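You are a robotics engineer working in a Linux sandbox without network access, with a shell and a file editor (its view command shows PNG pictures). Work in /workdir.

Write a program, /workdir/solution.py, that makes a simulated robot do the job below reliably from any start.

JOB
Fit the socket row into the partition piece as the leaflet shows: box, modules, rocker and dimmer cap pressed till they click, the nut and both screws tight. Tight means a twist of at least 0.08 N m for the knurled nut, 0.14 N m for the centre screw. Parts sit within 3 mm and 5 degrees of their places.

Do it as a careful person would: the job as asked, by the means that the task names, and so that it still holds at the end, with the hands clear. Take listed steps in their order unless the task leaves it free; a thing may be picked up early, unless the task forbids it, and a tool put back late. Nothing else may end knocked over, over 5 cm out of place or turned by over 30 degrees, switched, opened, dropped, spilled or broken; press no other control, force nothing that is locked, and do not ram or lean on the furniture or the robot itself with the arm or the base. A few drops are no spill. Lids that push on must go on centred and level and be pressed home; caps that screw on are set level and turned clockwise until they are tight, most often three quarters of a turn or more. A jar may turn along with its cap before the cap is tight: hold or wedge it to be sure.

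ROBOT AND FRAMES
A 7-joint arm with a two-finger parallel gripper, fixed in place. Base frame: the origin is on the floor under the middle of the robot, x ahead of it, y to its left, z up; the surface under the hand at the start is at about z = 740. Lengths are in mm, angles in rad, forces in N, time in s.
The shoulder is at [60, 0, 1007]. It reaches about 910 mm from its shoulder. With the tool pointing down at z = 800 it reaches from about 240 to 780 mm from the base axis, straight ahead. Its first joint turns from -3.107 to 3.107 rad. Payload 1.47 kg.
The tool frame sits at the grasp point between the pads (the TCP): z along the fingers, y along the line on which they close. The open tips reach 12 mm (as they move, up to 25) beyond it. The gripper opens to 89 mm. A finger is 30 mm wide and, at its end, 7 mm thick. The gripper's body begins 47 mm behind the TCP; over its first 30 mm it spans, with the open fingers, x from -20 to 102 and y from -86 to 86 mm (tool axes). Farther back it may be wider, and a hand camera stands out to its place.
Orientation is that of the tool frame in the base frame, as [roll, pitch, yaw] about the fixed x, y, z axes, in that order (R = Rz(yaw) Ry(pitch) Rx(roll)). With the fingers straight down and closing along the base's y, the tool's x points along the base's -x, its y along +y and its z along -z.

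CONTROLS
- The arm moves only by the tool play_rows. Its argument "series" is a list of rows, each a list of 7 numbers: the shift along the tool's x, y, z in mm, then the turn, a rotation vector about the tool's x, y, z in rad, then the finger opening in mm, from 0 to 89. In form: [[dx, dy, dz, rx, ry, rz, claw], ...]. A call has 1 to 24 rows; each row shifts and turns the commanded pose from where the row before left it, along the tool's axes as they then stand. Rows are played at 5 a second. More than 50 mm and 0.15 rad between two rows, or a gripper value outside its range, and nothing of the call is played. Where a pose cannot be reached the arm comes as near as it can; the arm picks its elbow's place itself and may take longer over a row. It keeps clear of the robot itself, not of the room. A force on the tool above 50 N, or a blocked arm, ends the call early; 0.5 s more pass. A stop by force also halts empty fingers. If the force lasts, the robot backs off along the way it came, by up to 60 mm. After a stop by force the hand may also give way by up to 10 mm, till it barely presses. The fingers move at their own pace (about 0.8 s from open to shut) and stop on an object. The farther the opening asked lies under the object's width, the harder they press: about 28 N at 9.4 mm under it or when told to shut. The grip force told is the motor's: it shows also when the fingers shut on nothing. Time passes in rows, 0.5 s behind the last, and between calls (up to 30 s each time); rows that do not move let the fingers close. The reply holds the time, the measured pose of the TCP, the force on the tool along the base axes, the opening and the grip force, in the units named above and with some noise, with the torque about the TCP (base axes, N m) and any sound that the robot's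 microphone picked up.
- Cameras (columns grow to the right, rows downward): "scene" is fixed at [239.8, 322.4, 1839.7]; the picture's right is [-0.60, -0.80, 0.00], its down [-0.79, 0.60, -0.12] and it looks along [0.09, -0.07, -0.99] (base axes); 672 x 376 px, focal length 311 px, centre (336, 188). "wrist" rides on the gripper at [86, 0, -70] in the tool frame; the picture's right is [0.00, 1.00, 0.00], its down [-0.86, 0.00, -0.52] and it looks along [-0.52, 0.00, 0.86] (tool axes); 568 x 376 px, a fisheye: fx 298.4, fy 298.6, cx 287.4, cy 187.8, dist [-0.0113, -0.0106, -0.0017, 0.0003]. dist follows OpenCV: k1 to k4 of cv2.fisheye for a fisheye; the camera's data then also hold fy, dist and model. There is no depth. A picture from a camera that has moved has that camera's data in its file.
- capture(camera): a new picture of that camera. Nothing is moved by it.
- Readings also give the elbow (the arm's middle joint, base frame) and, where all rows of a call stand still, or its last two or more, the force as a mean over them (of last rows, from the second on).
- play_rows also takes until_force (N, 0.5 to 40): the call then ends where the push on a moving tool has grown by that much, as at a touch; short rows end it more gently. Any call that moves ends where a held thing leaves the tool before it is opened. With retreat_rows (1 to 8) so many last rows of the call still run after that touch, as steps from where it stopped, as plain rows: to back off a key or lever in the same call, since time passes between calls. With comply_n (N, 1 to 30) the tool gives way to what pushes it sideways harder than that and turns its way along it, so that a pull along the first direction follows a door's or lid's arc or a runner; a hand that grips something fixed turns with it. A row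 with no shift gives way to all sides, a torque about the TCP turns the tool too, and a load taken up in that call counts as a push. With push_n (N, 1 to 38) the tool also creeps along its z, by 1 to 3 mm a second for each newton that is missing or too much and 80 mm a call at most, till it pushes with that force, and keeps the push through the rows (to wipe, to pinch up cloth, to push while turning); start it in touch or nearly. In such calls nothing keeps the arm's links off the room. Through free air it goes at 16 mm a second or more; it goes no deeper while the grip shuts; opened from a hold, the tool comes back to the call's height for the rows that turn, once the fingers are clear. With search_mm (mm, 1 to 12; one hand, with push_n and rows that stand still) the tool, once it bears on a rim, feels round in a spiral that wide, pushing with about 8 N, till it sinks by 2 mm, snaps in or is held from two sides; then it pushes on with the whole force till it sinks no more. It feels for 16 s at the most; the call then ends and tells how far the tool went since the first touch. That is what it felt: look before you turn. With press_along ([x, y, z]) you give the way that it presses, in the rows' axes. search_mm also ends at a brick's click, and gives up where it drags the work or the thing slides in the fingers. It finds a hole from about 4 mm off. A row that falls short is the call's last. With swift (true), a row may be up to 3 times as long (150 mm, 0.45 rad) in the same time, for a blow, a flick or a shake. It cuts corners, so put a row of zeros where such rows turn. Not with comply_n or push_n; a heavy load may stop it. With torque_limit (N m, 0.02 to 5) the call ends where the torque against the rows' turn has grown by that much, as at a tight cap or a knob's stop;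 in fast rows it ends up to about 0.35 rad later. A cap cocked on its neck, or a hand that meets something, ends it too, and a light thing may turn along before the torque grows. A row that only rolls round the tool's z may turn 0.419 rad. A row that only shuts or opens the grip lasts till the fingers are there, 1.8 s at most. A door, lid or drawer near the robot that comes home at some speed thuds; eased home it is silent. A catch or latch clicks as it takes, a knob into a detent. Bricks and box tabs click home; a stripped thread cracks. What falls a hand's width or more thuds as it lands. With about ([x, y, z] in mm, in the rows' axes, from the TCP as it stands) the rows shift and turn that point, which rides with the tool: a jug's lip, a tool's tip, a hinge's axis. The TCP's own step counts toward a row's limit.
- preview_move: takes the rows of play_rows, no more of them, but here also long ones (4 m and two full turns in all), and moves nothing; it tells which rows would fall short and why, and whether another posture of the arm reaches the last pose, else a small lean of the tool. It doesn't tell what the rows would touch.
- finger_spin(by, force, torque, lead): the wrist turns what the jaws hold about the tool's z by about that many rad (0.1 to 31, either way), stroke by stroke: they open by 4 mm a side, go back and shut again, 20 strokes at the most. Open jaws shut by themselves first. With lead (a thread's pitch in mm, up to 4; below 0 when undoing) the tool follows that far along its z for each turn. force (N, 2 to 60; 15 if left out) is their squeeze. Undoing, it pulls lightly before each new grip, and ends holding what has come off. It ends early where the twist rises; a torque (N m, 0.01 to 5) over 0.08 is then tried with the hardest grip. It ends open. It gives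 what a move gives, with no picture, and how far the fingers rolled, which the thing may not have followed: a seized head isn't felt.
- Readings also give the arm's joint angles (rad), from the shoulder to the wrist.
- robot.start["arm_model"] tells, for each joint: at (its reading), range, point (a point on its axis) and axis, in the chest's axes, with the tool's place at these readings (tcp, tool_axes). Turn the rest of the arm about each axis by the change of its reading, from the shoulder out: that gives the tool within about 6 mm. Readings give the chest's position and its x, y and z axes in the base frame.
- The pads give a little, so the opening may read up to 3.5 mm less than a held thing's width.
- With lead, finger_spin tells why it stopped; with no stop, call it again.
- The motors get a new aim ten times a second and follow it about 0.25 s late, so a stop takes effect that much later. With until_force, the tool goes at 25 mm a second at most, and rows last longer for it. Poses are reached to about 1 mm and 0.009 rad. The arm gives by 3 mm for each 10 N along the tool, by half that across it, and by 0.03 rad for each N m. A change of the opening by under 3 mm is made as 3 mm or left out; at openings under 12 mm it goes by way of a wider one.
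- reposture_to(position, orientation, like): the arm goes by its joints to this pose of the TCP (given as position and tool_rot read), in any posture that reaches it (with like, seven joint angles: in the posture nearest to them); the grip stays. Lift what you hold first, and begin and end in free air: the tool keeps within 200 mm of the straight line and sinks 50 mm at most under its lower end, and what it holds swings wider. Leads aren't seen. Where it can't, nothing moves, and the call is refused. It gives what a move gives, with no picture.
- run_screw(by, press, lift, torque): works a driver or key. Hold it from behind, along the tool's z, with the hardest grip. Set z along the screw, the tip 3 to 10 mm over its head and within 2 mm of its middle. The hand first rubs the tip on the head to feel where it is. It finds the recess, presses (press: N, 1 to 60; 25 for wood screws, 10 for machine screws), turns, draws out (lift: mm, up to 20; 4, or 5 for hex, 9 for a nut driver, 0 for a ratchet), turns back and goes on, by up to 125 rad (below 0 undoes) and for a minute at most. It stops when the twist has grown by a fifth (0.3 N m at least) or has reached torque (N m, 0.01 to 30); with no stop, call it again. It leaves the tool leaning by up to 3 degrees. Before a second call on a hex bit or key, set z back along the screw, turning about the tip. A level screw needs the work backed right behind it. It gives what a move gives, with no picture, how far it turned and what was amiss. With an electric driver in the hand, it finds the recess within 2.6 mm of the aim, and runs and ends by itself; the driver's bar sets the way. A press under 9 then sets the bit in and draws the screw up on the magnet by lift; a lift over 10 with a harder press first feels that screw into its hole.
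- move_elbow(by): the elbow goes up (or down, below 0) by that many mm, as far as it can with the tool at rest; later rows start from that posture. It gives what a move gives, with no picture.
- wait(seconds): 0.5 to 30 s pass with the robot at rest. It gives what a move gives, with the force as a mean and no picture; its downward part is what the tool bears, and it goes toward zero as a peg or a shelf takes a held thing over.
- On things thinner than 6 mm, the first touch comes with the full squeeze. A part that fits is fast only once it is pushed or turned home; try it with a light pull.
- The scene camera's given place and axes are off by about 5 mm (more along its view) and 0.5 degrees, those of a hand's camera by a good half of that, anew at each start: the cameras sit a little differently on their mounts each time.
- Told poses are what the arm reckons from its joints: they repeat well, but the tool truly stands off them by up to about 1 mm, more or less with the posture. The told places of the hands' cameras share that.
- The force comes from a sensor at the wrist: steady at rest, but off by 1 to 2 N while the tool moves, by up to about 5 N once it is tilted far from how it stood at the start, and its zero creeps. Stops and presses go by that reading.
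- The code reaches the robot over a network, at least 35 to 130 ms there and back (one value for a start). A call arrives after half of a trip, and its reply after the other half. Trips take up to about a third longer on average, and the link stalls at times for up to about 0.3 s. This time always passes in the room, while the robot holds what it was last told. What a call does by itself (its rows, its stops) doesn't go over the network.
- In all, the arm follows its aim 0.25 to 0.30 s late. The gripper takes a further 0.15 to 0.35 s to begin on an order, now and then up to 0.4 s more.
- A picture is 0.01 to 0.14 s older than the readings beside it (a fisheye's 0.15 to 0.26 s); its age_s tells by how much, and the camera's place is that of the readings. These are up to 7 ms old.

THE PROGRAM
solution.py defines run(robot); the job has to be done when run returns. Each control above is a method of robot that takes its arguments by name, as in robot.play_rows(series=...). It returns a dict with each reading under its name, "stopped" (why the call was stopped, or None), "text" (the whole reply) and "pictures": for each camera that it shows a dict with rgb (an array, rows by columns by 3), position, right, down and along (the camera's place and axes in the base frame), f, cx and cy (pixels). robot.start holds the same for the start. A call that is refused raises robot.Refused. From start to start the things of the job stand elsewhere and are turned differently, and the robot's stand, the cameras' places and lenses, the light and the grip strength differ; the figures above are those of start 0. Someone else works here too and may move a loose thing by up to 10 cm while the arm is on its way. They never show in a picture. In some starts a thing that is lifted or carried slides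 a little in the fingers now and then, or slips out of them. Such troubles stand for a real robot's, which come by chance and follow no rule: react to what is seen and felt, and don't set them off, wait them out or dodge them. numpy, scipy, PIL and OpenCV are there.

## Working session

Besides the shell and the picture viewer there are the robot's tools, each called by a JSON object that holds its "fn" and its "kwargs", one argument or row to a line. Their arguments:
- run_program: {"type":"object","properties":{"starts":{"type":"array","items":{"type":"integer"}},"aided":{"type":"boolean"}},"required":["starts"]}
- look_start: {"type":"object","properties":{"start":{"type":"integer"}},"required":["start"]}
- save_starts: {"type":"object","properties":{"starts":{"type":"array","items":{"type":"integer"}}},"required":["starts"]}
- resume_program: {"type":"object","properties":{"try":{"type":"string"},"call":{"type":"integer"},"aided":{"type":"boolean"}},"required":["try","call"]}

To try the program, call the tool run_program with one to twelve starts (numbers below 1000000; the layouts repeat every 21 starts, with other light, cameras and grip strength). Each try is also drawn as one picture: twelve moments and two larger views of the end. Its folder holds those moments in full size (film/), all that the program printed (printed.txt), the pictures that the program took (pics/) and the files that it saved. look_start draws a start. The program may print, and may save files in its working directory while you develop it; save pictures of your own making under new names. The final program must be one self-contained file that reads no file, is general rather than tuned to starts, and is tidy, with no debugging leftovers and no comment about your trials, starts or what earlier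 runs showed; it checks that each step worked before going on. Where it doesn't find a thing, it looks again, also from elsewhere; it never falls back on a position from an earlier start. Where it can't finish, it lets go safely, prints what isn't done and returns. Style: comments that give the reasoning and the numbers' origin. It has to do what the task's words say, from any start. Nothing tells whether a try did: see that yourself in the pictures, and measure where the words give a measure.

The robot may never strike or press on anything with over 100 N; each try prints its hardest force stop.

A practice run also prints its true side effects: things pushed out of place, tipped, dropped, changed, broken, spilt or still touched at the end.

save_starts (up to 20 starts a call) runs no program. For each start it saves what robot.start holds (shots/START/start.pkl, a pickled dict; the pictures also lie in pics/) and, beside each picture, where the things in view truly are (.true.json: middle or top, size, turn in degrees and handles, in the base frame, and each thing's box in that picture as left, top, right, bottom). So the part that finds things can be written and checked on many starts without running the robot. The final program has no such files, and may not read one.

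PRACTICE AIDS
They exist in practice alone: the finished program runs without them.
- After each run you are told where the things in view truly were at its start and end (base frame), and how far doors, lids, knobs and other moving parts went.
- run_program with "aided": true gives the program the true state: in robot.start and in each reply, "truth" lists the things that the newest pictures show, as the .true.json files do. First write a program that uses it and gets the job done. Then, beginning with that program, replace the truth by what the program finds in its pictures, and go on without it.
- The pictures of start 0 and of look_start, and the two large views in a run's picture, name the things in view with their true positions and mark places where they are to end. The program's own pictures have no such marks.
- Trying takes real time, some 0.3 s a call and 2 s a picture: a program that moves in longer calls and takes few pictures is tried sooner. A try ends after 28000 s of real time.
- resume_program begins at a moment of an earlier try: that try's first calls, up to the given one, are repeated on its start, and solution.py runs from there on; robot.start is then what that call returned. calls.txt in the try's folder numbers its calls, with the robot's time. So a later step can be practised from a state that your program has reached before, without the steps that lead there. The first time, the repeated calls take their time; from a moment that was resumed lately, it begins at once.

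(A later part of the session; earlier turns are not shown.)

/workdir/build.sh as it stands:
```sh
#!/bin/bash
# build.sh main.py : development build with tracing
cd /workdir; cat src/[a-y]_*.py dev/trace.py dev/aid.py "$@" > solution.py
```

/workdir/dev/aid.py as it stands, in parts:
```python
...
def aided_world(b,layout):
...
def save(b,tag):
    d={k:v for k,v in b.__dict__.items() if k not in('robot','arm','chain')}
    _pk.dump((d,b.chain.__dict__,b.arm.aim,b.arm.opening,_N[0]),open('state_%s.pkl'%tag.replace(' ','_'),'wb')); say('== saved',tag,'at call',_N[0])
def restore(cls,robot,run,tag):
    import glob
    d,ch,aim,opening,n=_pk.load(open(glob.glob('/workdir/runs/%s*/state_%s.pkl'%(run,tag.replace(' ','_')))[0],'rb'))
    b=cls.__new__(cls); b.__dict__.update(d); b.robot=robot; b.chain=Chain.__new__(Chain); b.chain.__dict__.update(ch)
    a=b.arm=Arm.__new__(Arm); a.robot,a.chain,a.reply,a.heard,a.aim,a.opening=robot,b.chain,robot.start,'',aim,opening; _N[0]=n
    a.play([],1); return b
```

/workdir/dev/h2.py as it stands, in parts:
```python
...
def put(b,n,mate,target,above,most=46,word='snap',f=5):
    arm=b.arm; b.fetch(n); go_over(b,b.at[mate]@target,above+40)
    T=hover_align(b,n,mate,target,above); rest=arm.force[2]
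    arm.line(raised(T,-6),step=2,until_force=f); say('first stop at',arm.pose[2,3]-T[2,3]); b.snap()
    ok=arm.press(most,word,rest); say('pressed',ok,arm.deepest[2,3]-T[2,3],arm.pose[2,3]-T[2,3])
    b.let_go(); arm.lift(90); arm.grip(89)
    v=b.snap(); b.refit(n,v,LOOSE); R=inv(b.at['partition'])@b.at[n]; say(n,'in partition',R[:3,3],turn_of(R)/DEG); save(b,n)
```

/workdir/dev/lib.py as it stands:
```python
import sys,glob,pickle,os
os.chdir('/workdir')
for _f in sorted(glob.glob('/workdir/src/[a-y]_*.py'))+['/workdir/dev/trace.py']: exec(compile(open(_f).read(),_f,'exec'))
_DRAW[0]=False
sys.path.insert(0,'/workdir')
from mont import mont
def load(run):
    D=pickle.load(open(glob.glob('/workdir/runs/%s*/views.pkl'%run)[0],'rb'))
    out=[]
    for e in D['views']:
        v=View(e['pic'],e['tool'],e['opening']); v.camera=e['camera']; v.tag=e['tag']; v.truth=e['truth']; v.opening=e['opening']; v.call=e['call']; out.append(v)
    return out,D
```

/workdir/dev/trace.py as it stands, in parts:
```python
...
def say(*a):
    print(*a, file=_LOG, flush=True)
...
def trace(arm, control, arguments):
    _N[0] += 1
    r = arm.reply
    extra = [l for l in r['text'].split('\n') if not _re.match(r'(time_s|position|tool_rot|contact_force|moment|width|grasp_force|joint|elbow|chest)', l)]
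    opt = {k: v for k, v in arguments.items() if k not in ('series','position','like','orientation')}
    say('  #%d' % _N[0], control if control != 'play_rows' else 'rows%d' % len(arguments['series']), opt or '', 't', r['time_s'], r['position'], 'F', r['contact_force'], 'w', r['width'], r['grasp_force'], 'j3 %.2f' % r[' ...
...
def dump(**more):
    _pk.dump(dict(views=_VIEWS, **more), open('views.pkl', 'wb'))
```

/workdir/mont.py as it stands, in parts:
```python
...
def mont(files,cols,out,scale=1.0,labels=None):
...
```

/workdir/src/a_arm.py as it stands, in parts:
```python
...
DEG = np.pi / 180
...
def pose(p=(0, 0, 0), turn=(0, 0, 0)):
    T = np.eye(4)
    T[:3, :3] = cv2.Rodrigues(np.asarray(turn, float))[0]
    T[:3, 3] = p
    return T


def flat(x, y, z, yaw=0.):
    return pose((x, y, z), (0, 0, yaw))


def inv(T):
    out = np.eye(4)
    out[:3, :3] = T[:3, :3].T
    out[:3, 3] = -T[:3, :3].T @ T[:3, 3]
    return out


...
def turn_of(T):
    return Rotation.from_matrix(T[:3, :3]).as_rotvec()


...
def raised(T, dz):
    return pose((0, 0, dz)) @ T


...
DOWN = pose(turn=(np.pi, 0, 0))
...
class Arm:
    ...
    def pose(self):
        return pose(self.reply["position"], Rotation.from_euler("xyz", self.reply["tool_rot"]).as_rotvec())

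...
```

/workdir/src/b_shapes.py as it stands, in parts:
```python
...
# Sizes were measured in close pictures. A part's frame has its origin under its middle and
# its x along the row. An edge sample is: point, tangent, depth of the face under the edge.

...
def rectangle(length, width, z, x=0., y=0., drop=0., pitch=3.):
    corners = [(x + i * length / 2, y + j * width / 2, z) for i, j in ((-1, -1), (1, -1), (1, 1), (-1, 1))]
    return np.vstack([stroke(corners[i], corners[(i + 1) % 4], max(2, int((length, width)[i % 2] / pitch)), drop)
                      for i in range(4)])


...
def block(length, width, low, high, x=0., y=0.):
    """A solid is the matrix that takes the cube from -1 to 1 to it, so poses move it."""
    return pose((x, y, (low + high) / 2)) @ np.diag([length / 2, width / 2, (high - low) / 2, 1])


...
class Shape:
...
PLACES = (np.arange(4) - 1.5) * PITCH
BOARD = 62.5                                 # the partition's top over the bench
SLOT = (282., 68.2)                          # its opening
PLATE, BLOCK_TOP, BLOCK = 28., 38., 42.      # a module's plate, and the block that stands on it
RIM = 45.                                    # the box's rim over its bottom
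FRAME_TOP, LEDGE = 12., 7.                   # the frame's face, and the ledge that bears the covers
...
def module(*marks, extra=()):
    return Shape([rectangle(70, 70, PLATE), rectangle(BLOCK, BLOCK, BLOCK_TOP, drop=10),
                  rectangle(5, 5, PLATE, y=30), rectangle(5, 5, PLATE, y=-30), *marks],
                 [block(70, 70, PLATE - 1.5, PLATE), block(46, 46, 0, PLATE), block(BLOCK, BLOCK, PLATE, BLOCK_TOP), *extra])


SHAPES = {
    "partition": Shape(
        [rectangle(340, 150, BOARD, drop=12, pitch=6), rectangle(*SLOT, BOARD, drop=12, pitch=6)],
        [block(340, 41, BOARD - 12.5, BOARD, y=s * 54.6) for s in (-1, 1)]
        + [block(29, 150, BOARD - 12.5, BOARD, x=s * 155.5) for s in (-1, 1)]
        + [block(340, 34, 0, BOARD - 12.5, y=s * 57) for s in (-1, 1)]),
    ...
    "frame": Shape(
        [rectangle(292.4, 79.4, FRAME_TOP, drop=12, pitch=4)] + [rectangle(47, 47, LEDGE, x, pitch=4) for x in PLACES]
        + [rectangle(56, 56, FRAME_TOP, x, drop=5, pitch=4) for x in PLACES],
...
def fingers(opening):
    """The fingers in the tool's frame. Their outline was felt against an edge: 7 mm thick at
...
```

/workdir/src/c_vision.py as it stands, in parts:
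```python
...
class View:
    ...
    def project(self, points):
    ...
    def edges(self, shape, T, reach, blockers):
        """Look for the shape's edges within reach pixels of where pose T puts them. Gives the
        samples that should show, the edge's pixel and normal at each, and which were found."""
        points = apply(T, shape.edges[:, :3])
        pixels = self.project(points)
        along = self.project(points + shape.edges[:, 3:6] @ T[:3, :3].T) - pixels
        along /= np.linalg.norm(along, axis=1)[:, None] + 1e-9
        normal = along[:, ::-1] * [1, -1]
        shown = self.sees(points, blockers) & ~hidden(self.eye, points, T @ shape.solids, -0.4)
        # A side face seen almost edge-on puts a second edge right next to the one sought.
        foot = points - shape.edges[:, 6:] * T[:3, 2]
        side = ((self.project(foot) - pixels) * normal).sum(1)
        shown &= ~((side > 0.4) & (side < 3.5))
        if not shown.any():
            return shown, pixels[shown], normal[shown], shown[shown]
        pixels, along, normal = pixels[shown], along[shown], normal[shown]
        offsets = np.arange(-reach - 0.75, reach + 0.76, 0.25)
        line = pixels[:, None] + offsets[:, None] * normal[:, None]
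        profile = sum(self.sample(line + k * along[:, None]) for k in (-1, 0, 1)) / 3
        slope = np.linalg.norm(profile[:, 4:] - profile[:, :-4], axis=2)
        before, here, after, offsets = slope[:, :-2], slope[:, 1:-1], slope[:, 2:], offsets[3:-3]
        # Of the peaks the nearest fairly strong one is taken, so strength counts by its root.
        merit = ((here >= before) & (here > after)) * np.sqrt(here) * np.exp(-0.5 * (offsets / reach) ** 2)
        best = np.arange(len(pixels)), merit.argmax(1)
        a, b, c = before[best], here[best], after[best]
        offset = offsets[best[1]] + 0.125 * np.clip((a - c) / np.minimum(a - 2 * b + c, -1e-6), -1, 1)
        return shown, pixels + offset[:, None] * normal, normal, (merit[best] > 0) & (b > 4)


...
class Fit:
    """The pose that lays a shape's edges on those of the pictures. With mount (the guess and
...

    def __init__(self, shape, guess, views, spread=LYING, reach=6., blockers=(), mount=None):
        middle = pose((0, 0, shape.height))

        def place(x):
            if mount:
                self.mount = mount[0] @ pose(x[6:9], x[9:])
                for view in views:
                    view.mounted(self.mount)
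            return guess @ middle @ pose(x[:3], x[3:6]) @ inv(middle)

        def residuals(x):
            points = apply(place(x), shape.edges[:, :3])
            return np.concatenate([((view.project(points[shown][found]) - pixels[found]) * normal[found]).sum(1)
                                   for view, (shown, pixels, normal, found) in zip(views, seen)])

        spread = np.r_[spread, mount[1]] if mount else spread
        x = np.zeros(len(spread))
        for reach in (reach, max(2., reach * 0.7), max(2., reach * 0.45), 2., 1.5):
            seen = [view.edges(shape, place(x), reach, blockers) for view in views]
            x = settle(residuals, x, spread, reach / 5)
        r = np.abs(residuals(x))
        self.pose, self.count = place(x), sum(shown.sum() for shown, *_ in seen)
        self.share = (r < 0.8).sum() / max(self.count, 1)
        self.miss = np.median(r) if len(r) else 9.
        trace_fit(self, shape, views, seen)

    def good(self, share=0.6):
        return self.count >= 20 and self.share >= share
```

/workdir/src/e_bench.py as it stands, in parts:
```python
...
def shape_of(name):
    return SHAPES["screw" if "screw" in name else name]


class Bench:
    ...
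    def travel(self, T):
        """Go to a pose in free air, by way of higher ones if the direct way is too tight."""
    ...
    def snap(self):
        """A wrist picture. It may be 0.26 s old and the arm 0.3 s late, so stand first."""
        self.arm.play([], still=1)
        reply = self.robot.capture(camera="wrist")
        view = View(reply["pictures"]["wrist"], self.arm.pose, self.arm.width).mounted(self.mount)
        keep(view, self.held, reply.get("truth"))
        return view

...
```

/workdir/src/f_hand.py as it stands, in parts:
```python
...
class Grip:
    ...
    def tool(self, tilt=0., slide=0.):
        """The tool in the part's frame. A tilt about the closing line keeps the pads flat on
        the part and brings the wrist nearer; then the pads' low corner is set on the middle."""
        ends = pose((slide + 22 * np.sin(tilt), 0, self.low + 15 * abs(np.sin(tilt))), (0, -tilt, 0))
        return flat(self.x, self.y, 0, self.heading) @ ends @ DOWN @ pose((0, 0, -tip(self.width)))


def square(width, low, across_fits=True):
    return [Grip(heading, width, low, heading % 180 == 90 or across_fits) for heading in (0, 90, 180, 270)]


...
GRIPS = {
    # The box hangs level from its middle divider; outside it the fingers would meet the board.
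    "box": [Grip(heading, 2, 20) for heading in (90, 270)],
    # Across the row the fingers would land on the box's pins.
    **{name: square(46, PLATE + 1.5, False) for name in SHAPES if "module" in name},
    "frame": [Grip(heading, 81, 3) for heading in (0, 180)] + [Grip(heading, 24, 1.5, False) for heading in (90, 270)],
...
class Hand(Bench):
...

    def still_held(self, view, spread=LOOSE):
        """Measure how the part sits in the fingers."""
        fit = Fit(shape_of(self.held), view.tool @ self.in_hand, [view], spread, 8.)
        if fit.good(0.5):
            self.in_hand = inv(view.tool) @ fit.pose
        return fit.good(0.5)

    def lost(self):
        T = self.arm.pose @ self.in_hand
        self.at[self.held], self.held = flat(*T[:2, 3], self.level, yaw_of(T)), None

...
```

View /workdir/v/a.png

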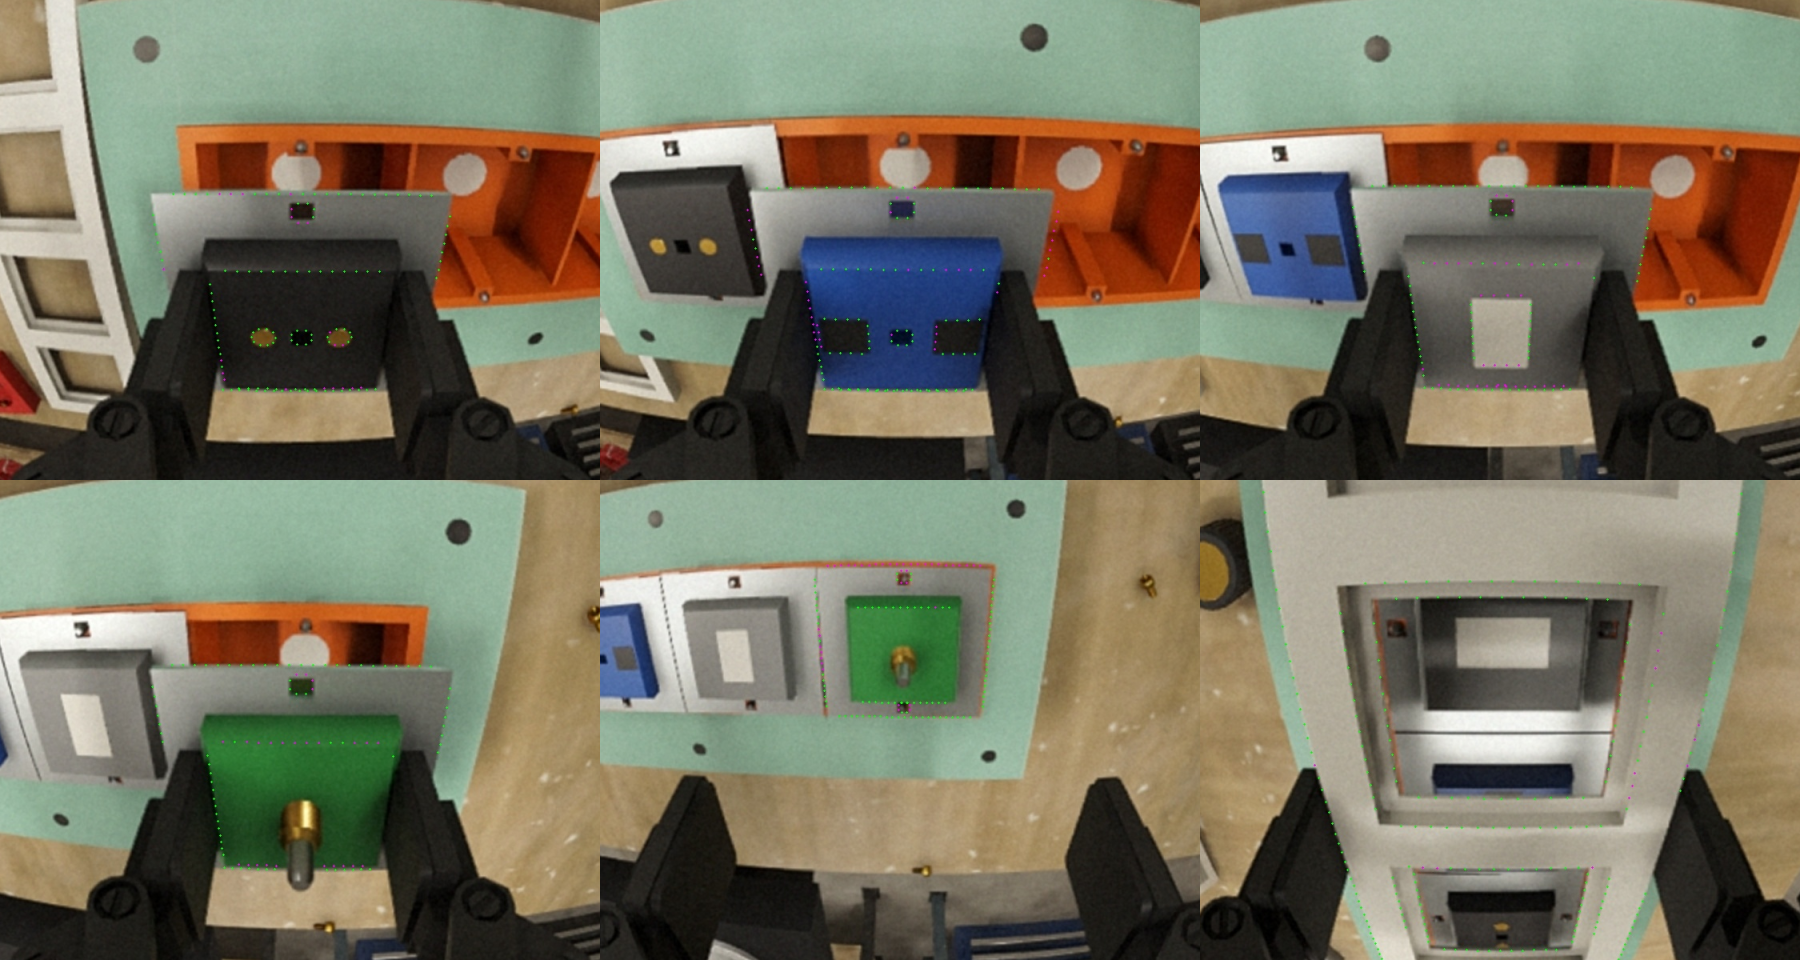

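```bash
cd /workdir && python3 - <<'E'
s=open('src/b_shapes.py').read()
s=s.replace('''    return Shape([rectangle(70, 70, PLATE), rectangle(BLOCK, BLOCK, BLOCK_TOP, drop=10),
''','''    return Shape([rectangle(70, 70, PLATE), rectangle(BLOCK, BLOCK, PLATE), rectangle(42, 42, BLOCK_TOP, drop=-10),
''')
s=s.replace("PLATE, BLOCK_TOP, BLOCK = 28., 38., 42.","PLATE, BLOCK_TOP, BLOCK = 28., 38., 46.")
s=s.replace("block(46, 46, 0, PLATE), block(BLOCK, BLOCK, PLATE, BLOCK_TOP), *extra","block(BLOCK, BLOCK, 0, PLATE + 6), block(42, 42, PLATE, BLOCK_TOP), *extra")
s=s.replace("An edge sample is: point, tangent, depth of the face under the edge.","An edge sample is: point, tangent, and the depth of the face under the\n# edge, given below 0 where the edge is rounded and shows only as an outline.")
s=s.replace("rectangle(292.4, 79.4, FRAME_TOP, drop=12","rectangle(292.4, 79.4, FRAME_TOP, drop=-12")
open('src/b_shapes.py','w').write(s)
s=open('src/c_vision.py').read()
s=s.replace('''        foot = points - shape.edges[:, 6:] * T[:3, 2]
        side = ((self.project(foot) - pixels) * normal).sum(1)
        shown &= ~((side > 0.4) & (side < 3.5))
''','''        drop = shape.edges[:, 6]
        side = ((self.project(points - np.abs(drop[:, None]) * T[:3, 2]) - pixels) * normal).sum(1)
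        shown &= np.where(drop < 0, side < -2, (side < 0.4) | (side > 3.5))
''')
s=s.replace('''reach=6., blockers=(), mount=None):
        middle = pose((0, 0, shape.height))
''','''reach=6., blockers=(), mount=None, about=None):
        about = guess @ pose((0, 0, shape.height)) if about is None else about
''')
s=s.replace("return guess @ middle @ pose(x[:3], x[3:6]) @ inv(middle)","return about @ pose(x[:3], x[3:6]) @ inv(about) @ guess")
s=s.replace('''MOUNT = ''','''# Between the pads, in the tool's frame: as it was gripped, and after it has slid.
GRIPPED = np.array([1.5, 1.5, 0.4, 0.003, 0.005, 0.008])
SLID = np.array([5, 1.5, 5, 0.01, 0.15, 0.01])
MOUNT = ''')
open('src/c_vision.py','w').write(s)
s=open('src/f_hand.py').read()
a=s.index('    def still_held'); b=s.index('    def lost')
s=s[:a]+'''    def still_held(self, view):
        """Measure how the part sits in the fingers."""
        shape, guess, pads = shape_of(self.held), view.tool @ self.in_hand, view.tool @ pose((0, 0, 18))
        fit = Fit(shape, guess, [view], GRIPPED, 4., about=pads)
        if not fit.good(0.85):
            fit = max(fit, Fit(shape, guess, [view], SLID, 12., about=pads), key=lambda f: f.share - 0.08 * (f is not fit))
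        if fit.good(0.5):
            self.in_hand = inv(view.tool) @ fit.pose
            say('in hand', self.in_hand[:3, 3], turn_of(self.in_hand @ DOWN) / DEG)
        return fit.good(0.5)

'''+s[b:]
s=s.replace("square(46, PLATE","square(BLOCK, PLATE")
open('src/f_hand.py','w').write(s)
E
cat > dev/c8.py <<'E'
from meas import *
import builtins
Vs,D=load('018')
for v in Vs:
    if v.tag and 'module' in v.tag:
        g=GRIPS[v.tag][1].tool(); best=None
        for ih in (inv(g),):
            f=Fit(SHAPES[v.tag],v.tool@ih,[v],GRIPPED,5.,about=v.tool@pose((0,0,18))); R=g@inv(v.tool)@f.pose
            f2=Fit(SHAPES[v.tag],f.pose,[v],SLID,3.,about=v.tool@pose((0,0,18))); R2=g@inv(v.tool)@f2.pose
            print(v.tag,R[:3,3],turn_of(R)/DEG,'%.2f %.2f'%(f.share,f.miss),'|',R2[:3,3],turn_of(R2)/DEG,'%.2f %.2f'%(f2.share,f2.miss))
E
cd dev; python3 c8.py; cd ..
cat > dev/t3.py <<'E'
def run(robot):
  try:
    b=restore(Hand,robot,'018','frame'); arm=b.arm
    for i,n in enumerate(('power module','data module','switch module','dimmer module')): b.at[n]=b.at['partition']@pose((PLACES[i],0,38.1))
    b.at['frame']=b.at['partition']@pose((0,0,63.2))
    for i,n in enumerate(('socket cover','data cover')):
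        put(b,n,'frame',pose((PLACES[i],0,LEDGE)),16,most=10)
  finally: dump()
E
./build.sh dev/h2.py dev/t3.py
```

```text
power module [ 1.12 -0.43 -0.46] [-0.18  0.03 -0.04] 0.90 0.21 | [ 1.02 -0.61 -0.6 ] [-0.3   0.21 -0.14] 0.90 0.16
power module [ 0.97 -1.56 -0.19] [0.07 0.06 0.1 ] 0.76 0.17 | [ 0.66 -0.57 -0.3 ] [ 1.39  0.42 -0.06] 0.93 0.27
power module [ 1.28 -1.49 -0.18] [ 0.11  0.01 -0.02] 0.81 0.15 | [ 1.31 -0.94 -0.59] [1.1  0.01 0.02] 0.89 0.21
power module [ 1.59 -1.57 -0.22] [ 0.32  0.   -0.05] 0.78 0.24 | [ 1.61 -1.15 -0.48] [ 1.06 -0.    0.03] 0.87 0.21
power module [ 1.35 -1.14 -0.12] [-0.05  0.03 -0.07] 0.70 0.18 | [ 1.25 -0.61 -0.69] [ 1.08  0.23 -0.28] 0.77 0.25
data module [ 1.31 -0.26  0.17] [ 0.08 -0.08 -0.35] 0.81 0.30 | [1.34 0.57 0.02] [ 1.28 -0.13 -0.29] 0.82 0.26
data module [ 1.09 -0.38  0.11] [ 0.5  -0.03 -0.13] 0.79 0.24 | [ 1.1  -0.15  0.16] [ 0.79 -0.07 -0.16] 0.79 0.21
data module [1.24 0.26 0.17] [ 0.58 -0.04 -0.29] 0.86 0.22 | [1.26 0.54 0.28] [ 0.86 -0.05 -0.33] 0.89 0.22
data module [ 0.92 -0.1   0.17] [ 0.56 -0.05 -0.26] 0.87 0.28 | [1.03 0.2  0.24] [ 0.92 -0.27 -0.18] 0.87 0.24
switch module [ 1.26  0.33 -0.42] [ 0.3  -0.01 -0.08] 0.70 0.41 | [ 1.35  0.64 -0.8 ] [ 1.08 -0.18 -0.23] 0.79 0.26
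switch module [ 1.29 -0.13 -0.12] [ 0.28 -0.04 -0.08] 0.78 0.24 | [ 1.36 -0.07 -0.11] [ 0.38 -0.17 -0.03] 0.76 0.23
switch module [ 1.21  0.2  -0.2 ] [ 0.34 -0.06 -0.26] 0.83 0.22 | [ 1.33  0.37 -0.17] [ 0.55 -0.26 -0.19] 0.82 0.19
switch module [1.26 0.43 0.07] [ 0.47  0.04 -0.12] 0.89 0.23 | [1.09 0.79 0.1 ] [ 0.91  0.33 -0.26] 0.89 0.20
dimmer module [-1.03 -0.85 -0.1 ] [-0.06  0.02  0.16] 0.39 0.48 | [-0.92 -3.11 -0.14] [-2.79 -0.17  0.32] 0.72 0.38
dimmer module [ 1.32 -0.3  -0.23] [-0.08  0.02 -0.1 ] 0.87 0.18 | [ 1.23 -0.38 -0.3 ] [-0.12  0.24 -0.22] 0.85 0.17
dimmer module [ 1.19 -0.2  -0.39] [ 0.14 -0.02 -0.12] 0.73 0.18 | [ 1.22 -0.17 -0.5 ] [ 0.26 -0.11 -0.09] 0.74 0.19
dimmer module [ 1.42 -0.03 -0.28] [ 0.19 -0.03 -0.22] 0.72 0.15 | [ 1.47  0.08 -0.34] [ 0.39 -0.2  -0.21] 0.75 0.18
dimmer module [ 1.14 -0.44 -0.34] [ 0.16 -0.03 -0.19] 0.72 0.17 | [ 1.19 -0.41 -0.42] [ 0.28 -0.21 -0.15] 0.75 0.19
dimmer module [ 1.4  -0.01  0.27] [ 0.16 -0.05 -0.25] 0.65 0.33 | [1.71 1.19 0.51] [ 1.36 -0.22  0.1 ] 0.83 0.20
```

{"fn": "resume_program", "kwargs": {
  "try": "018_start10",
  "call": 227,
  "aided": true
}}

```text
start 10: the program ran to its end; ended at 371 s after 65 calls; force stops 0; side effects: sk dimmer on the floor; picture: runs/019_start10/film.png
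truly, at the start (base frame, mm): four-way frame middle [453.0, 127.0, 746.0], turned -2.0 degrees; socket cover middle [322.0, 221.0, 747.0], turned 102.0 degrees; data cover middle [551.0, 238.0, 747.0], turned -102.0 degrees; dimmer cover middle [418.0, 247.0, 744.0], turned -87.0 degrees; cavity box middle [355.0, -136.0, 765.0], turned -87.0 degrees; power module middle [395.0, -350.0, 759.0], turned 32.0 degrees; data module middle [317.0, -460.0, 759.0], turned -98.0 degrees; switch module middle [425.0, -489.0, 759.0], turned -104.0 degrees; dimmer module middle [662.0, -453.0, 770.0], turned -43.0 degrees; switch rocker middle [666.0, 162.0, 747.0], turned 110.0 degrees; knurled nut middle [509.0, -477.0, 744.0], turned 117.0 degrees; dimmer cap middle [617.0, -158.0, 751.0], turned 140.0 degrees; centre screw middle [272.0, -234.0, 744.0], turned 106.0 degrees; electric cross screwdriver middle [595.0, 329.0, 899.0], turned 0.0 degrees; way bar (green end pushed in: it drives in; red: o middle [595.0, 324.0, 848.0], slid to 5.0 (shut -5.0, open 5.0); cross screwdriver middle [393.0, 312.0, 755.0], turned 1.0 degrees
truly, at the end (base frame, mm): four-way frame middle [367.0, -313.0, 746.0], turned -96.0 degrees; socket cover middle [495.0, -3.0, 817.0], turned 90.0 degrees; data cover middle [495.0, -74.0, 817.0], turned -90.0 degrees; dimmer cover middle [418.0, 247.0, 744.0], turned -87.0 degrees; cavity box middle [495.0, -110.0, 783.0], turned -90.0 degrees; power module middle [495.0, -4.0, 797.0], turned 91.0 degrees; data module middle [495.0, -75.0, 797.0], turned -90.0 degrees; switch module middle [495.0, -146.0, 797.0], turned -90.0 degrees; switch rocker middle [666.0, 162.0, 747.0], turned 110.0 degrees; knurled nut middle [509.0, -477.0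, 744.0], turned 117.0 degrees; dimmer cap middle [617.0, -158.0, 751.0], turned 140.0 degrees; centre screw middle [272.0, -234.0, 744.0], turned 106.0 degrees; socket row leaflet middle [785.0, -146.0, 873.0], turned -95.0 degrees; electric cross screwdriver middle [595.0, 329.0, 899.0], turned 0.0 degrees; cross screwdriver middle [393.0, 312.0, 755.0], turned 1.0 degrees; tool block middle [595.0, 330.0, 775.0], turned 0.0 degrees
truly, parts that move: way bar (green end pushed in: it drives in; red: o slides from -5 (shut) to 5 (open) mm: 5 at the start, 5 to 5 on the way, 5 at the end; electric cross screwdriver shaft turns from 0 (shut) to 360 (open) degrees: -0 at the start, -0 to -0 on the way, -0 at the end
```

```bash
cd /workdir && cat > tr.sh <<'E'
#!/bin/bash
cut -c1-220 /workdir/runs/$1*/trace.txt | grep -E '^[^ ]|fit|stop|heard|F \[[^]]*[0-9][0-9]\.[0-9]\]' | sed 's/j3 [-0-9.]*//'
E
chmod +x tr.sh; ./tr.sh 019
```

```text
   fit 1 ['socket cover'] [320.73 220.21 739.65] [ -0.01  -0.   101.3 ] share 1.00 n 108 miss 0.13
   fit 2 ['socket cover'] [321.74 219.37 829.75] [ -0.11   0.09 101.61] share 0.97 n 120 miss 0.19
in hand [-0.71  1.18 28.65] [  0.11  -0.16 -89.81]
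   fit 3 ['socket cover'] [494.65  -4.41 865.05] [ -0.17  -0.09 -90.19] share 0.91 n 132 miss 0.28
in hand [-0.21  1.57 28.95] [-0.19 -0.07 90.19]
   fit 4 ['frame'] [ 494.62 -111.3   803.08] [ -0.13  -0.05 -90.15] share 0.61 n 273 miss 0.27
err [-0.26 -0.31 55.19] [ 0.01 -0.05 -0.04]
   fit 5 ['socket cover'] [494.47  -4.53 825.99] [ -0.1   -0.16 -90.24] share 0.90 n 120 miss 0.24
in hand [-0.39  1.28 28.81] [-0.11  0.   90.24]
   fit 6 ['frame'] [ 495.6  -110.64  802.03] [  0.    -0.13 -90.04] share 0.68 n 231 miss 0.34
err [ 0.42 -1.16 17.11] [-0.04 -0.08 -0.21]
   fit 7 ['socket cover'] [495.82  -4.43 824.88] [ -0.1   -0.19 -90.17] share 0.94 n 132 miss 0.23
in hand [-0.14  1.68 28.72] [-0.11  0.03 90.17]
   fit 8 ['frame'] [ 495.65 -110.52  801.78] [  0.12  -0.07 -90.09] share 0.75 n 232 miss 0.21
err [ 0.4   0.06 16.03] [-0.06 -0.22 -0.09]
  #250 rows12 {'until_force': 5} t 323.2 [495.1, -2.7, 840.2] F [-0.8, -0.5, 0.2] w 55.3 27.4  stopped in row 10: FORCE
first stop at 2.6265007333745416
pressed False 0.4265007333744961 1.1265007333745416
   fit 9 ['socket cover'] [494.52  -4.62 809.37] [  0.71  -0.52 -89.93] share 1.00 n 107 miss 0.17
socket cover in partition [-106.69    0.06   70.06] [0.83 0.14 0.24]
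== saved socket cover at call 262
   fit 10 ['data cover'] [550.23 237.03 739.07] [  -0.01   -0.02 -101.87] share 1.00 n 109 miss 0.10
   fit 11 ['data cover'] [550.57 239.36 829.78] [   0.17    0.17 -101.96] share 0.86 n 132 miss 0.19
in hand [-1.03  0.66 29.02] [0.01 0.02 0.08]
   fit 12 ['data cover'] [495.58 -75.82 864.79] [ -0.16  -0.02 -89.98] share 0.92 n 132 miss 0.22
in hand [-0.63  0.67 28.91] [ 0.   -0.    0.09]
   fit 13 ['frame'] [ 495.8  -109.77  801.76] [  0.11  -0.06 -89.86] share 0.69 n 42 miss 0.31
err [ 1.52 -0.02 56.01] [-0.2  -0.14 -0.12]
   fit 14 ['data cover'] [495.99 -74.52 825.1 ] [ -0.11   0.01 -89.98] share 0.91 n 132 miss 0.23
in hand [-0.74  0.26 28.8 ] [ 0.02 -0.05  0.08]
   fit 15 ['frame'] [ 496.66 -110.35  801.55] [  0.09  -0.06 -90.84] share 0.49 n 45 miss 0.31
err [ 0.23  0.32 16.32] [-0.19 -0.09 -0.11]
  #281 rows11 {'until_force': 5} t 360.4 [495.5, -75.2, 838.6] F [-0.6, -0.1, 0.3] w 54.9 28.4  stopped in row 10: FORCE
first stop at 1.0239967401263357
  #286 rows2  t 364.5 [495.3, -75.4, 837.4] F [-4.6, 0.0, 11.6] w 54.9 27.3  
pressed False -0.1760032598737098 0.7239967401262675
   fit 16 ['data cover'] [494.52 -74.91 808.72] [ -0.35   0.3  -90.15] share 1.00 n 109 miss 0.17
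data cover in partition [-36.4    0.28  69.39] [-0.37 -0.02  0.02]
== saved data cover at call 292
```

View /workdir/runs/019_start10/film.png

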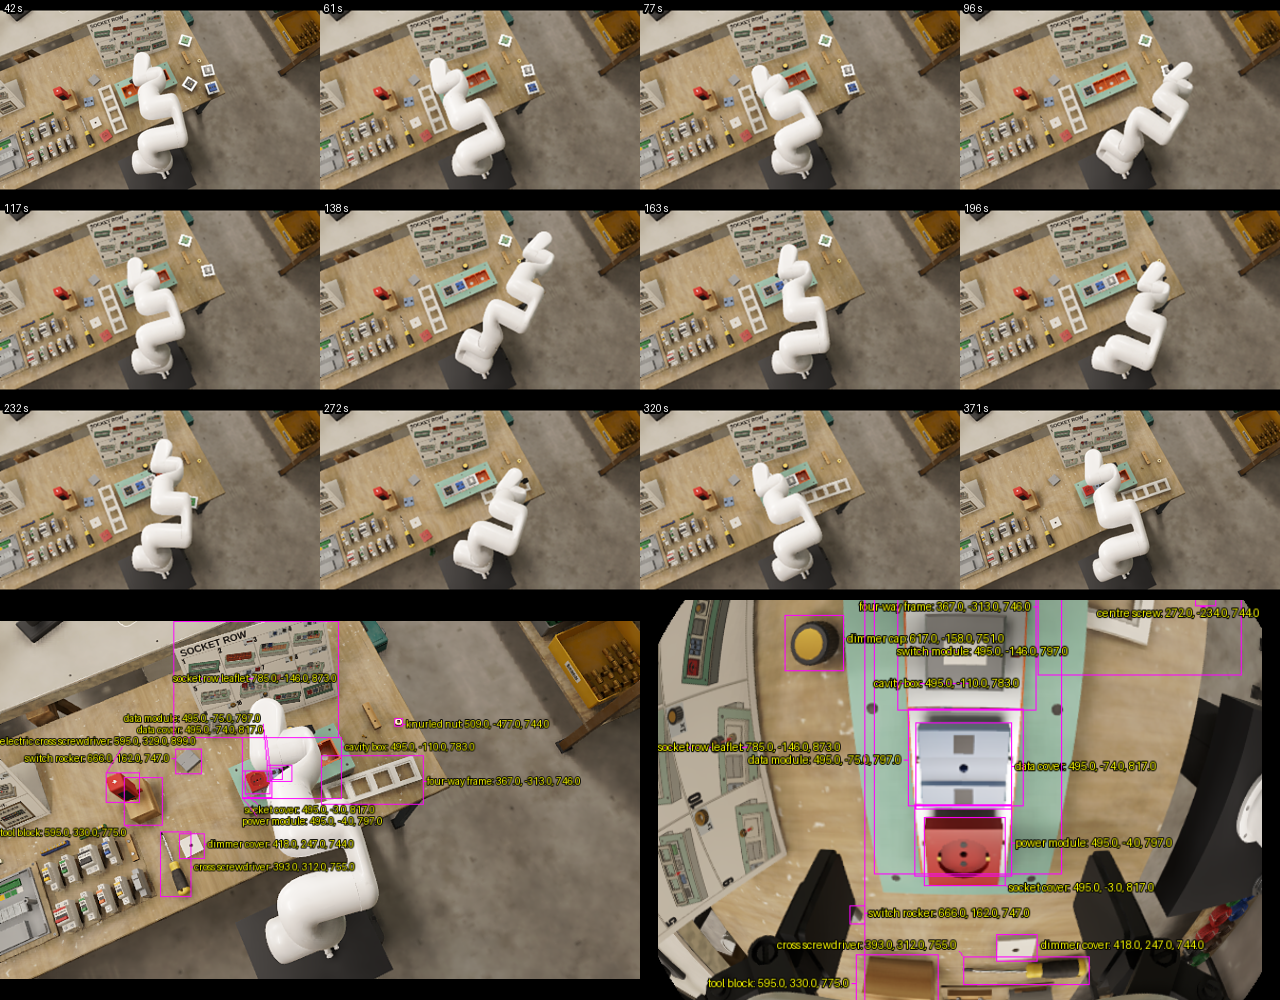

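```bash
cd /workdir && paste <(sed -n '30,36p;130,160p;225,229p' runs/018*/calls.txt) <(sed -n '30,36p;130,160p;225,229p' runs/019*/calls.txt); ls runs/019*/pics | head -30 | tr '\n' ' '; cat runs/019*/printed.txt
```

```text
30 38.9 s play_rows	30 38.9 s play_rows
31 40.9 s play_rows	31 40.9 s play_rows
32 41.7 s play_rows	32 41.7 s play_rows
33 41.8 s capture	33 41.8 s capture
34 42.6 s play_rows	34 42.6 s play_rows
35 43.8 s play_rows	35 43.8 s play_rows
36 46.0 s reposture_to	36 46.0 s reposture_to
130 163.9 s play_rows	130 163.9 s play_rows
131 164.0 s capture	131 164.0 s capture
132 165.4 s play_rows	132 165.4 s play_rows
133 167.8 s reposture_to	133 167.8 s reposture_to
134 168.6 s play_rows	134 168.6 s play_rows
135 168.6 s capture	135 168.6 s capture
136 170.5 s play_rows	136 170.5 s play_rows
137 171.5 s play_rows	137 171.5 s play_rows
138 175.1 s play_rows	138 175.1 s play_rows
139 176.9 s play_rows	139 176.9 s play_rows
140 178.3 s play_rows	140 178.3 s play_rows
141 179.1 s play_rows	141 179.1 s play_rows
142 179.2 s capture	142 179.2 s capture
143 182.1 s reposture_to	143 182.1 s reposture_to
144 185.8 s play_rows	144 185.8 s play_rows
145 188.1 s play_rows	145 188.2 s play_rows
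146 189.8 s play_rows	146 189.8 s play_rows
147 191.0 s play_rows	147 191.2 s play_rows
148 192.8 s play_rows	148 192.8 s play_rows
149 195.7 s reposture_to	149 195.7 s reposture_to
150 196.5 s play_rows	150 196.5 s play_rows
151 196.5 s capture	151 196.6 s capture
152 198.2 s play_rows	152 198.2 s play_rows
153 199.0 s play_rows	153 199.1 s play_rows
154 202.6 s play_rows	154 202.7 s play_rows
155 204.2 s play_rows	155 204.5 s play_rows
156 205.7 s play_rows	156 205.8 s play_rows
157 206.5 s play_rows	157 206.6 s play_rows
158 206.5 s capture	158 206.7 s capture
159 208.6 s reposture_to	159 208.7 s reposture_to
160 210.2 s play_rows	160 210.3 s play_rows
225 294.1 s play_rows	225 294.2 s play_rows
226 294.9 s play_rows	226 295.1 s play_rows
227 295.0 s capture	227 295.1 s capture
	228 296.0 s play_rows
	229 297.2 s play_rows
265_wrist.json 265_wrist.png 270_wrist.json 270_wrist.png 278_wrist.json 278_wrist.png 281_wrist.json 281_wrist.png 284_wrist.json 284_wrist.png 288_wrist.json 288_wrist.png 292_wrist.json 292_wrist.png 302_wrist.json 302_wrist.png 307_wrist.json 307_wrist.png 314_wrist.json 314_wrist.png 317_wrist.json 317_wrist.png 320_wrist.json 320_wrist.png 325_wrist.json 325_wrist.png 334_wrist.json 334_wrist.png 
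```

```bash
cd /workdir
cat > dev/t3.py <<'E'
def look_at(b,P,dist,heading,tilt):
    R=flat(0,0,0,heading)@pose(turn=(0,-tilt,0))@DOWN
    T=R@pose(-np.array([86,0,-70.])-dist*np.array([-.52,0,.86])); T[:3,3]+=P; return T
def run(robot):
  try:
    b=Hand(robot); arm=b.arm; aided_world(b,10); b.mount=_pk.load(open('/workdir/dev/mount10.pkl','rb')); b.level=739.8
    for n in b.at: b.at[n]=raised(b.at[n],-0.2)
    put(b,'box','partition',pose((0,0,18)),52)
    for i,n in enumerate(('power module','data module')): put(b,n,'box',pose((PLACES[i],0,20)),36); b.at[n]=b.at['partition']@pose((PLACES[i],0,38.1))
    for i,n in enumerate(('socket cover','data cover')): put(b,n,'partition',pose((PLACES[i],0,70)),16,most=8)
    for P,hs in (((511,-360,744),(-100,-40,20)),((272,-234,744),(-120,-70,-20))):
        for h in hs:
            b.travel(look_at(b,P,150,h*DEG,20*DEG)); b.snap()
    b.travel(raised(arm.aim,100)); save(b,'end')
  finally: dump()
E
./build.sh dev/h2.py dev/t3.py
```

```text
(no output)
```

{"fn": "run_program", "kwargs": {
  "starts": [10],
  "aided": true
}}

```text
start 10: the program crashed; ended at 63 s after 53 calls; force stops 0; side effects: none; picture: runs/020_start10/film.png
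truly, at the start (base frame, mm): four-way frame middle [453.0, 127.0, 746.0], turned -2.0 degrees; socket cover middle [322.0, 221.0, 747.0], turned 102.0 degrees; data cover middle [551.0, 238.0, 747.0], turned -102.0 degrees; dimmer cover middle [418.0, 247.0, 744.0], turned -87.0 degrees; cavity box middle [355.0, -136.0, 765.0], turned -87.0 degrees; power module middle [395.0, -350.0, 759.0], turned 32.0 degrees; data module middle [317.0, -460.0, 759.0], turned -98.0 degrees; switch module middle [425.0, -489.0, 759.0], turned -104.0 degrees; dimmer module middle [662.0, -453.0, 770.0], turned -43.0 degrees; switch rocker middle [666.0, 162.0, 747.0], turned 110.0 degrees; knurled nut middle [509.0, -477.0, 744.0], turned 117.0 degrees; dimmer cap middle [617.0, -158.0, 751.0], turned 140.0 degrees; centre screw middle [272.0, -234.0, 744.0], turned 106.0 degrees; electric cross screwdriver middle [595.0, 329.0, 899.0], turned 0.0 degrees; way bar (green end pushed in: it drives in; red: o middle [595.0, 324.0, 848.0], slid to 5.0 (shut -5.0, open 5.0); cross screwdriver middle [393.0, 312.0, 755.0], turned 1.0 degrees
truly, at the end (base frame, mm): four-way frame middle [453.0, 127.0, 746.0], turned -2.0 degrees; socket cover middle [322.0, 221.0, 747.0], turned 102.0 degrees; data cover middle [551.0, 238.0, 747.0], turned -102.0 degrees; dimmer cover middle [418.0, 247.0, 744.0], turned -87.0 degrees; cavity box middle [495.0, -110.0, 783.0], turned -90.0 degrees; power module middle [493.0, -12.0, 808.0], turned 97.0 degrees; data module middle [317.0, -460.0, 759.0], turned -98.0 degrees; switch module middle [425.0, -489.0, 759.0], turned -104.0 degrees; dimmer module middle [662.0, -453.0, 770.0], turned -43.0 degrees; switch rocker middle [666.0,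 162.0, 747.0], turned 110.0 degrees; knurled nut middle [509.0, -477.0, 744.0], turned 117.0 degrees; dimmer cap middle [617.0, -158.0, 751.0], turned 140.0 degrees; centre screw middle [272.0, -234.0, 744.0], turned 106.0 degrees; centre screw middle [511.0, -360.0, 744.0], turned -137.0 degrees; socket row leaflet middle [785.0, -146.0, 873.0], turned -95.0 degrees; electric cross screwdriver middle [595.0, 329.0, 899.0], turned 0.0 degrees
truly, parts that move: way bar (green end pushed in: it drives in; red: o slides from -5 (shut) to 5 (open) mm: 5 at the start, 5 to 5 on the way, 5 at the end
Traceback (most recent call last):
  File "solution.py", line 856, in run
    for i,n in enumerate(('power module','data module')): put(b,n,'box',pose((PLACES[i],0,20)),36); b.at[n]=b.at['partition']@pose((PLACES[i],0,38.1))
                                                          ~~~^^^^^^^^^^^^^^^^^^^^^^^^^^^^^^^^^^^^^
  File "solution.py", line 842, in put
    arm=b.arm; b.fetch(n); go_over(b,b.at[mate]@target,above+40)
                           ~~~~~~~^^^^^^^^^^^^^^^^^^^^^^^^^^^^^^
  File "solution.py", line 839, in go_over
    b.travel(raised(goal@inv(b.in_hand),rise))
    ~~~~~~~~^^^^^^^^^^^^^^^^^^^^^^^^^^^^^^^^^^
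  File "solution.py", line 583, in travel
    self.arm.swing(T, goal)
    ~~~~~~~~~~~~~~^^^^^^^^^
  File "solution.py", line 238, in swing
    raise Trouble("the arm was stopped on its way")
<run_path>.Trouble: the arm was stopped on its way
```

```bash
cd /workdir && ./tr.sh 020 | grep -v -E 'fit|in hand'; cat > dev/c9.py <<'E'
from meas import *
Vs,D=load('020'); out=[]
for v,P in zip(Vs[-6:],[(510.3,-361,744)]*3+[(271.3,-235,744)]*3):
    print([t for t in v.truth if t['name']=='centre screw'])
    c=v.project(np.array([P],float))[0]; z=7
    A=np.array([[z,0,200-z*c[0]],[0,z,200-z*c[1]]]); out.append(cv2.warpAffine(np.ascontiguousarray(v.data['rgb'][...,::-1]),A,(400,400),flags=cv2.INTER_CUBIC))
mont(out,3,'v/a.png')
E
cd dev; python3 c9.py
```

```text
err [-0.14  0.12 92.16] [ 0.05 -0.14  0.24]
err [ 0.44 -0.23 52.21] [ 0.07 -0.12  0.25]
  #19 rows24 {'until_force': 5} t 22.6 [494.5, -110.2, 848.3] F [-1.0, 0.3, -1.0] w 2.1 24.6  stopped in row 5: FORCE
first stop at 46.113385511295405
  #31 rows3  t 35.6 [494.1, -110.0, 809.4] F [-3.6, -0.3, 19.2] w 2.1 25.1  
  #32 rows3  t 36.8 [494.0, -110.1, 809.2] F [-6.0, 1.5, 27.7] w 2.1 24.5  
  #33 rows3  t 38.0 [493.4, -110.0, 808.1] F [-8.4, 1.9, 35.6] w 2.1 25.2  heard: snap
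  #34 rows4  t 39.5 [493.4, -110.0, 808.1] F [8.1, -2.8, -11.8] w 2.1 24.3  
pressed True 5.913385511295473 5.913385511295473
box in partition [-0.23 -0.76 17.73] [ 0.1  -0.18  0.12]
== saved box at call 41
  #53 reposture_to  t 63.1 [499.4, -41.9, 905.5] F [0.9, 2.6, 0.3] w 16.4 2.0  stopped: the held thing left the tool; the commanded pose is now the measured one
[{'name': 'centre screw', 'centre': [511.0, -360.0, 744.0], 'size': [9.0, 9.0, 15.0], 'yaw': -137.0, 'tilt': 76, 'foot_top_z': [737.0, 750.0]}]
[{'name': 'centre screw', 'centre': [272.0, -234.0, 744.0], 'size': [9.0, 9.0, 15.0], 'yaw': 106.0, 'tilt': 76, 'foot_top_z': [737.0, 750.0]}, {'name': 'centre screw', 'centre': [511.0, -360.0, 744.0], 'size': [9.0, 9.0, 15.0], 'yaw': -137.0, 'tilt': 76, 'foot_top_z': [737.0, 750.0]}]
[{'name': 'centre screw', 'centre': [272.0, -234.0, 744.0], 'size': [9.0, 9.0, 15.0], 'yaw': 106.0, 'tilt': 76, 'foot_top_z': [737.0, 750.0]}]
[{'name': 'centre screw', 'centre': [272.0, -234.0, 744.0], 'size': [9.0, 9.0, 15.0], 'yaw': 106.0, 'tilt': 76, 'foot_top_z': [737.0, 750.0]}, {'name': 'centre screw', 'centre': [511.0, -360.0, 744.0], 'size': [9.0, 9.0, 15.0], 'yaw': -137.0, 'tilt': 76, 'foot_top_z': [737.0, 750.0]}]
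[{'name': 'centre screw', 'centre': [272.0, -234.0, 744.0], 'size': [9.0, 9.0, 15.0], 'yaw': 106.0, 'tilt': 76, 'foot_top_z': [737.0, 750.0]}, {'name': 'centre screw', 'centre': [511.0, -360.0, 744.0], 'size': [9.0, 9.0, 15.0], 'yaw': -137.0, 'tilt': 76, 'foot_top_z': [737.0, 750.0]}]
[{'name': 'centre screw', 'centre': [511.0, -360.0, 744.0], 'size': [9.0, 9.0, 15.0], 'yaw': -137.0, 'tilt': 76, 'foot_top_z': [737.0, 750.0]}]
```

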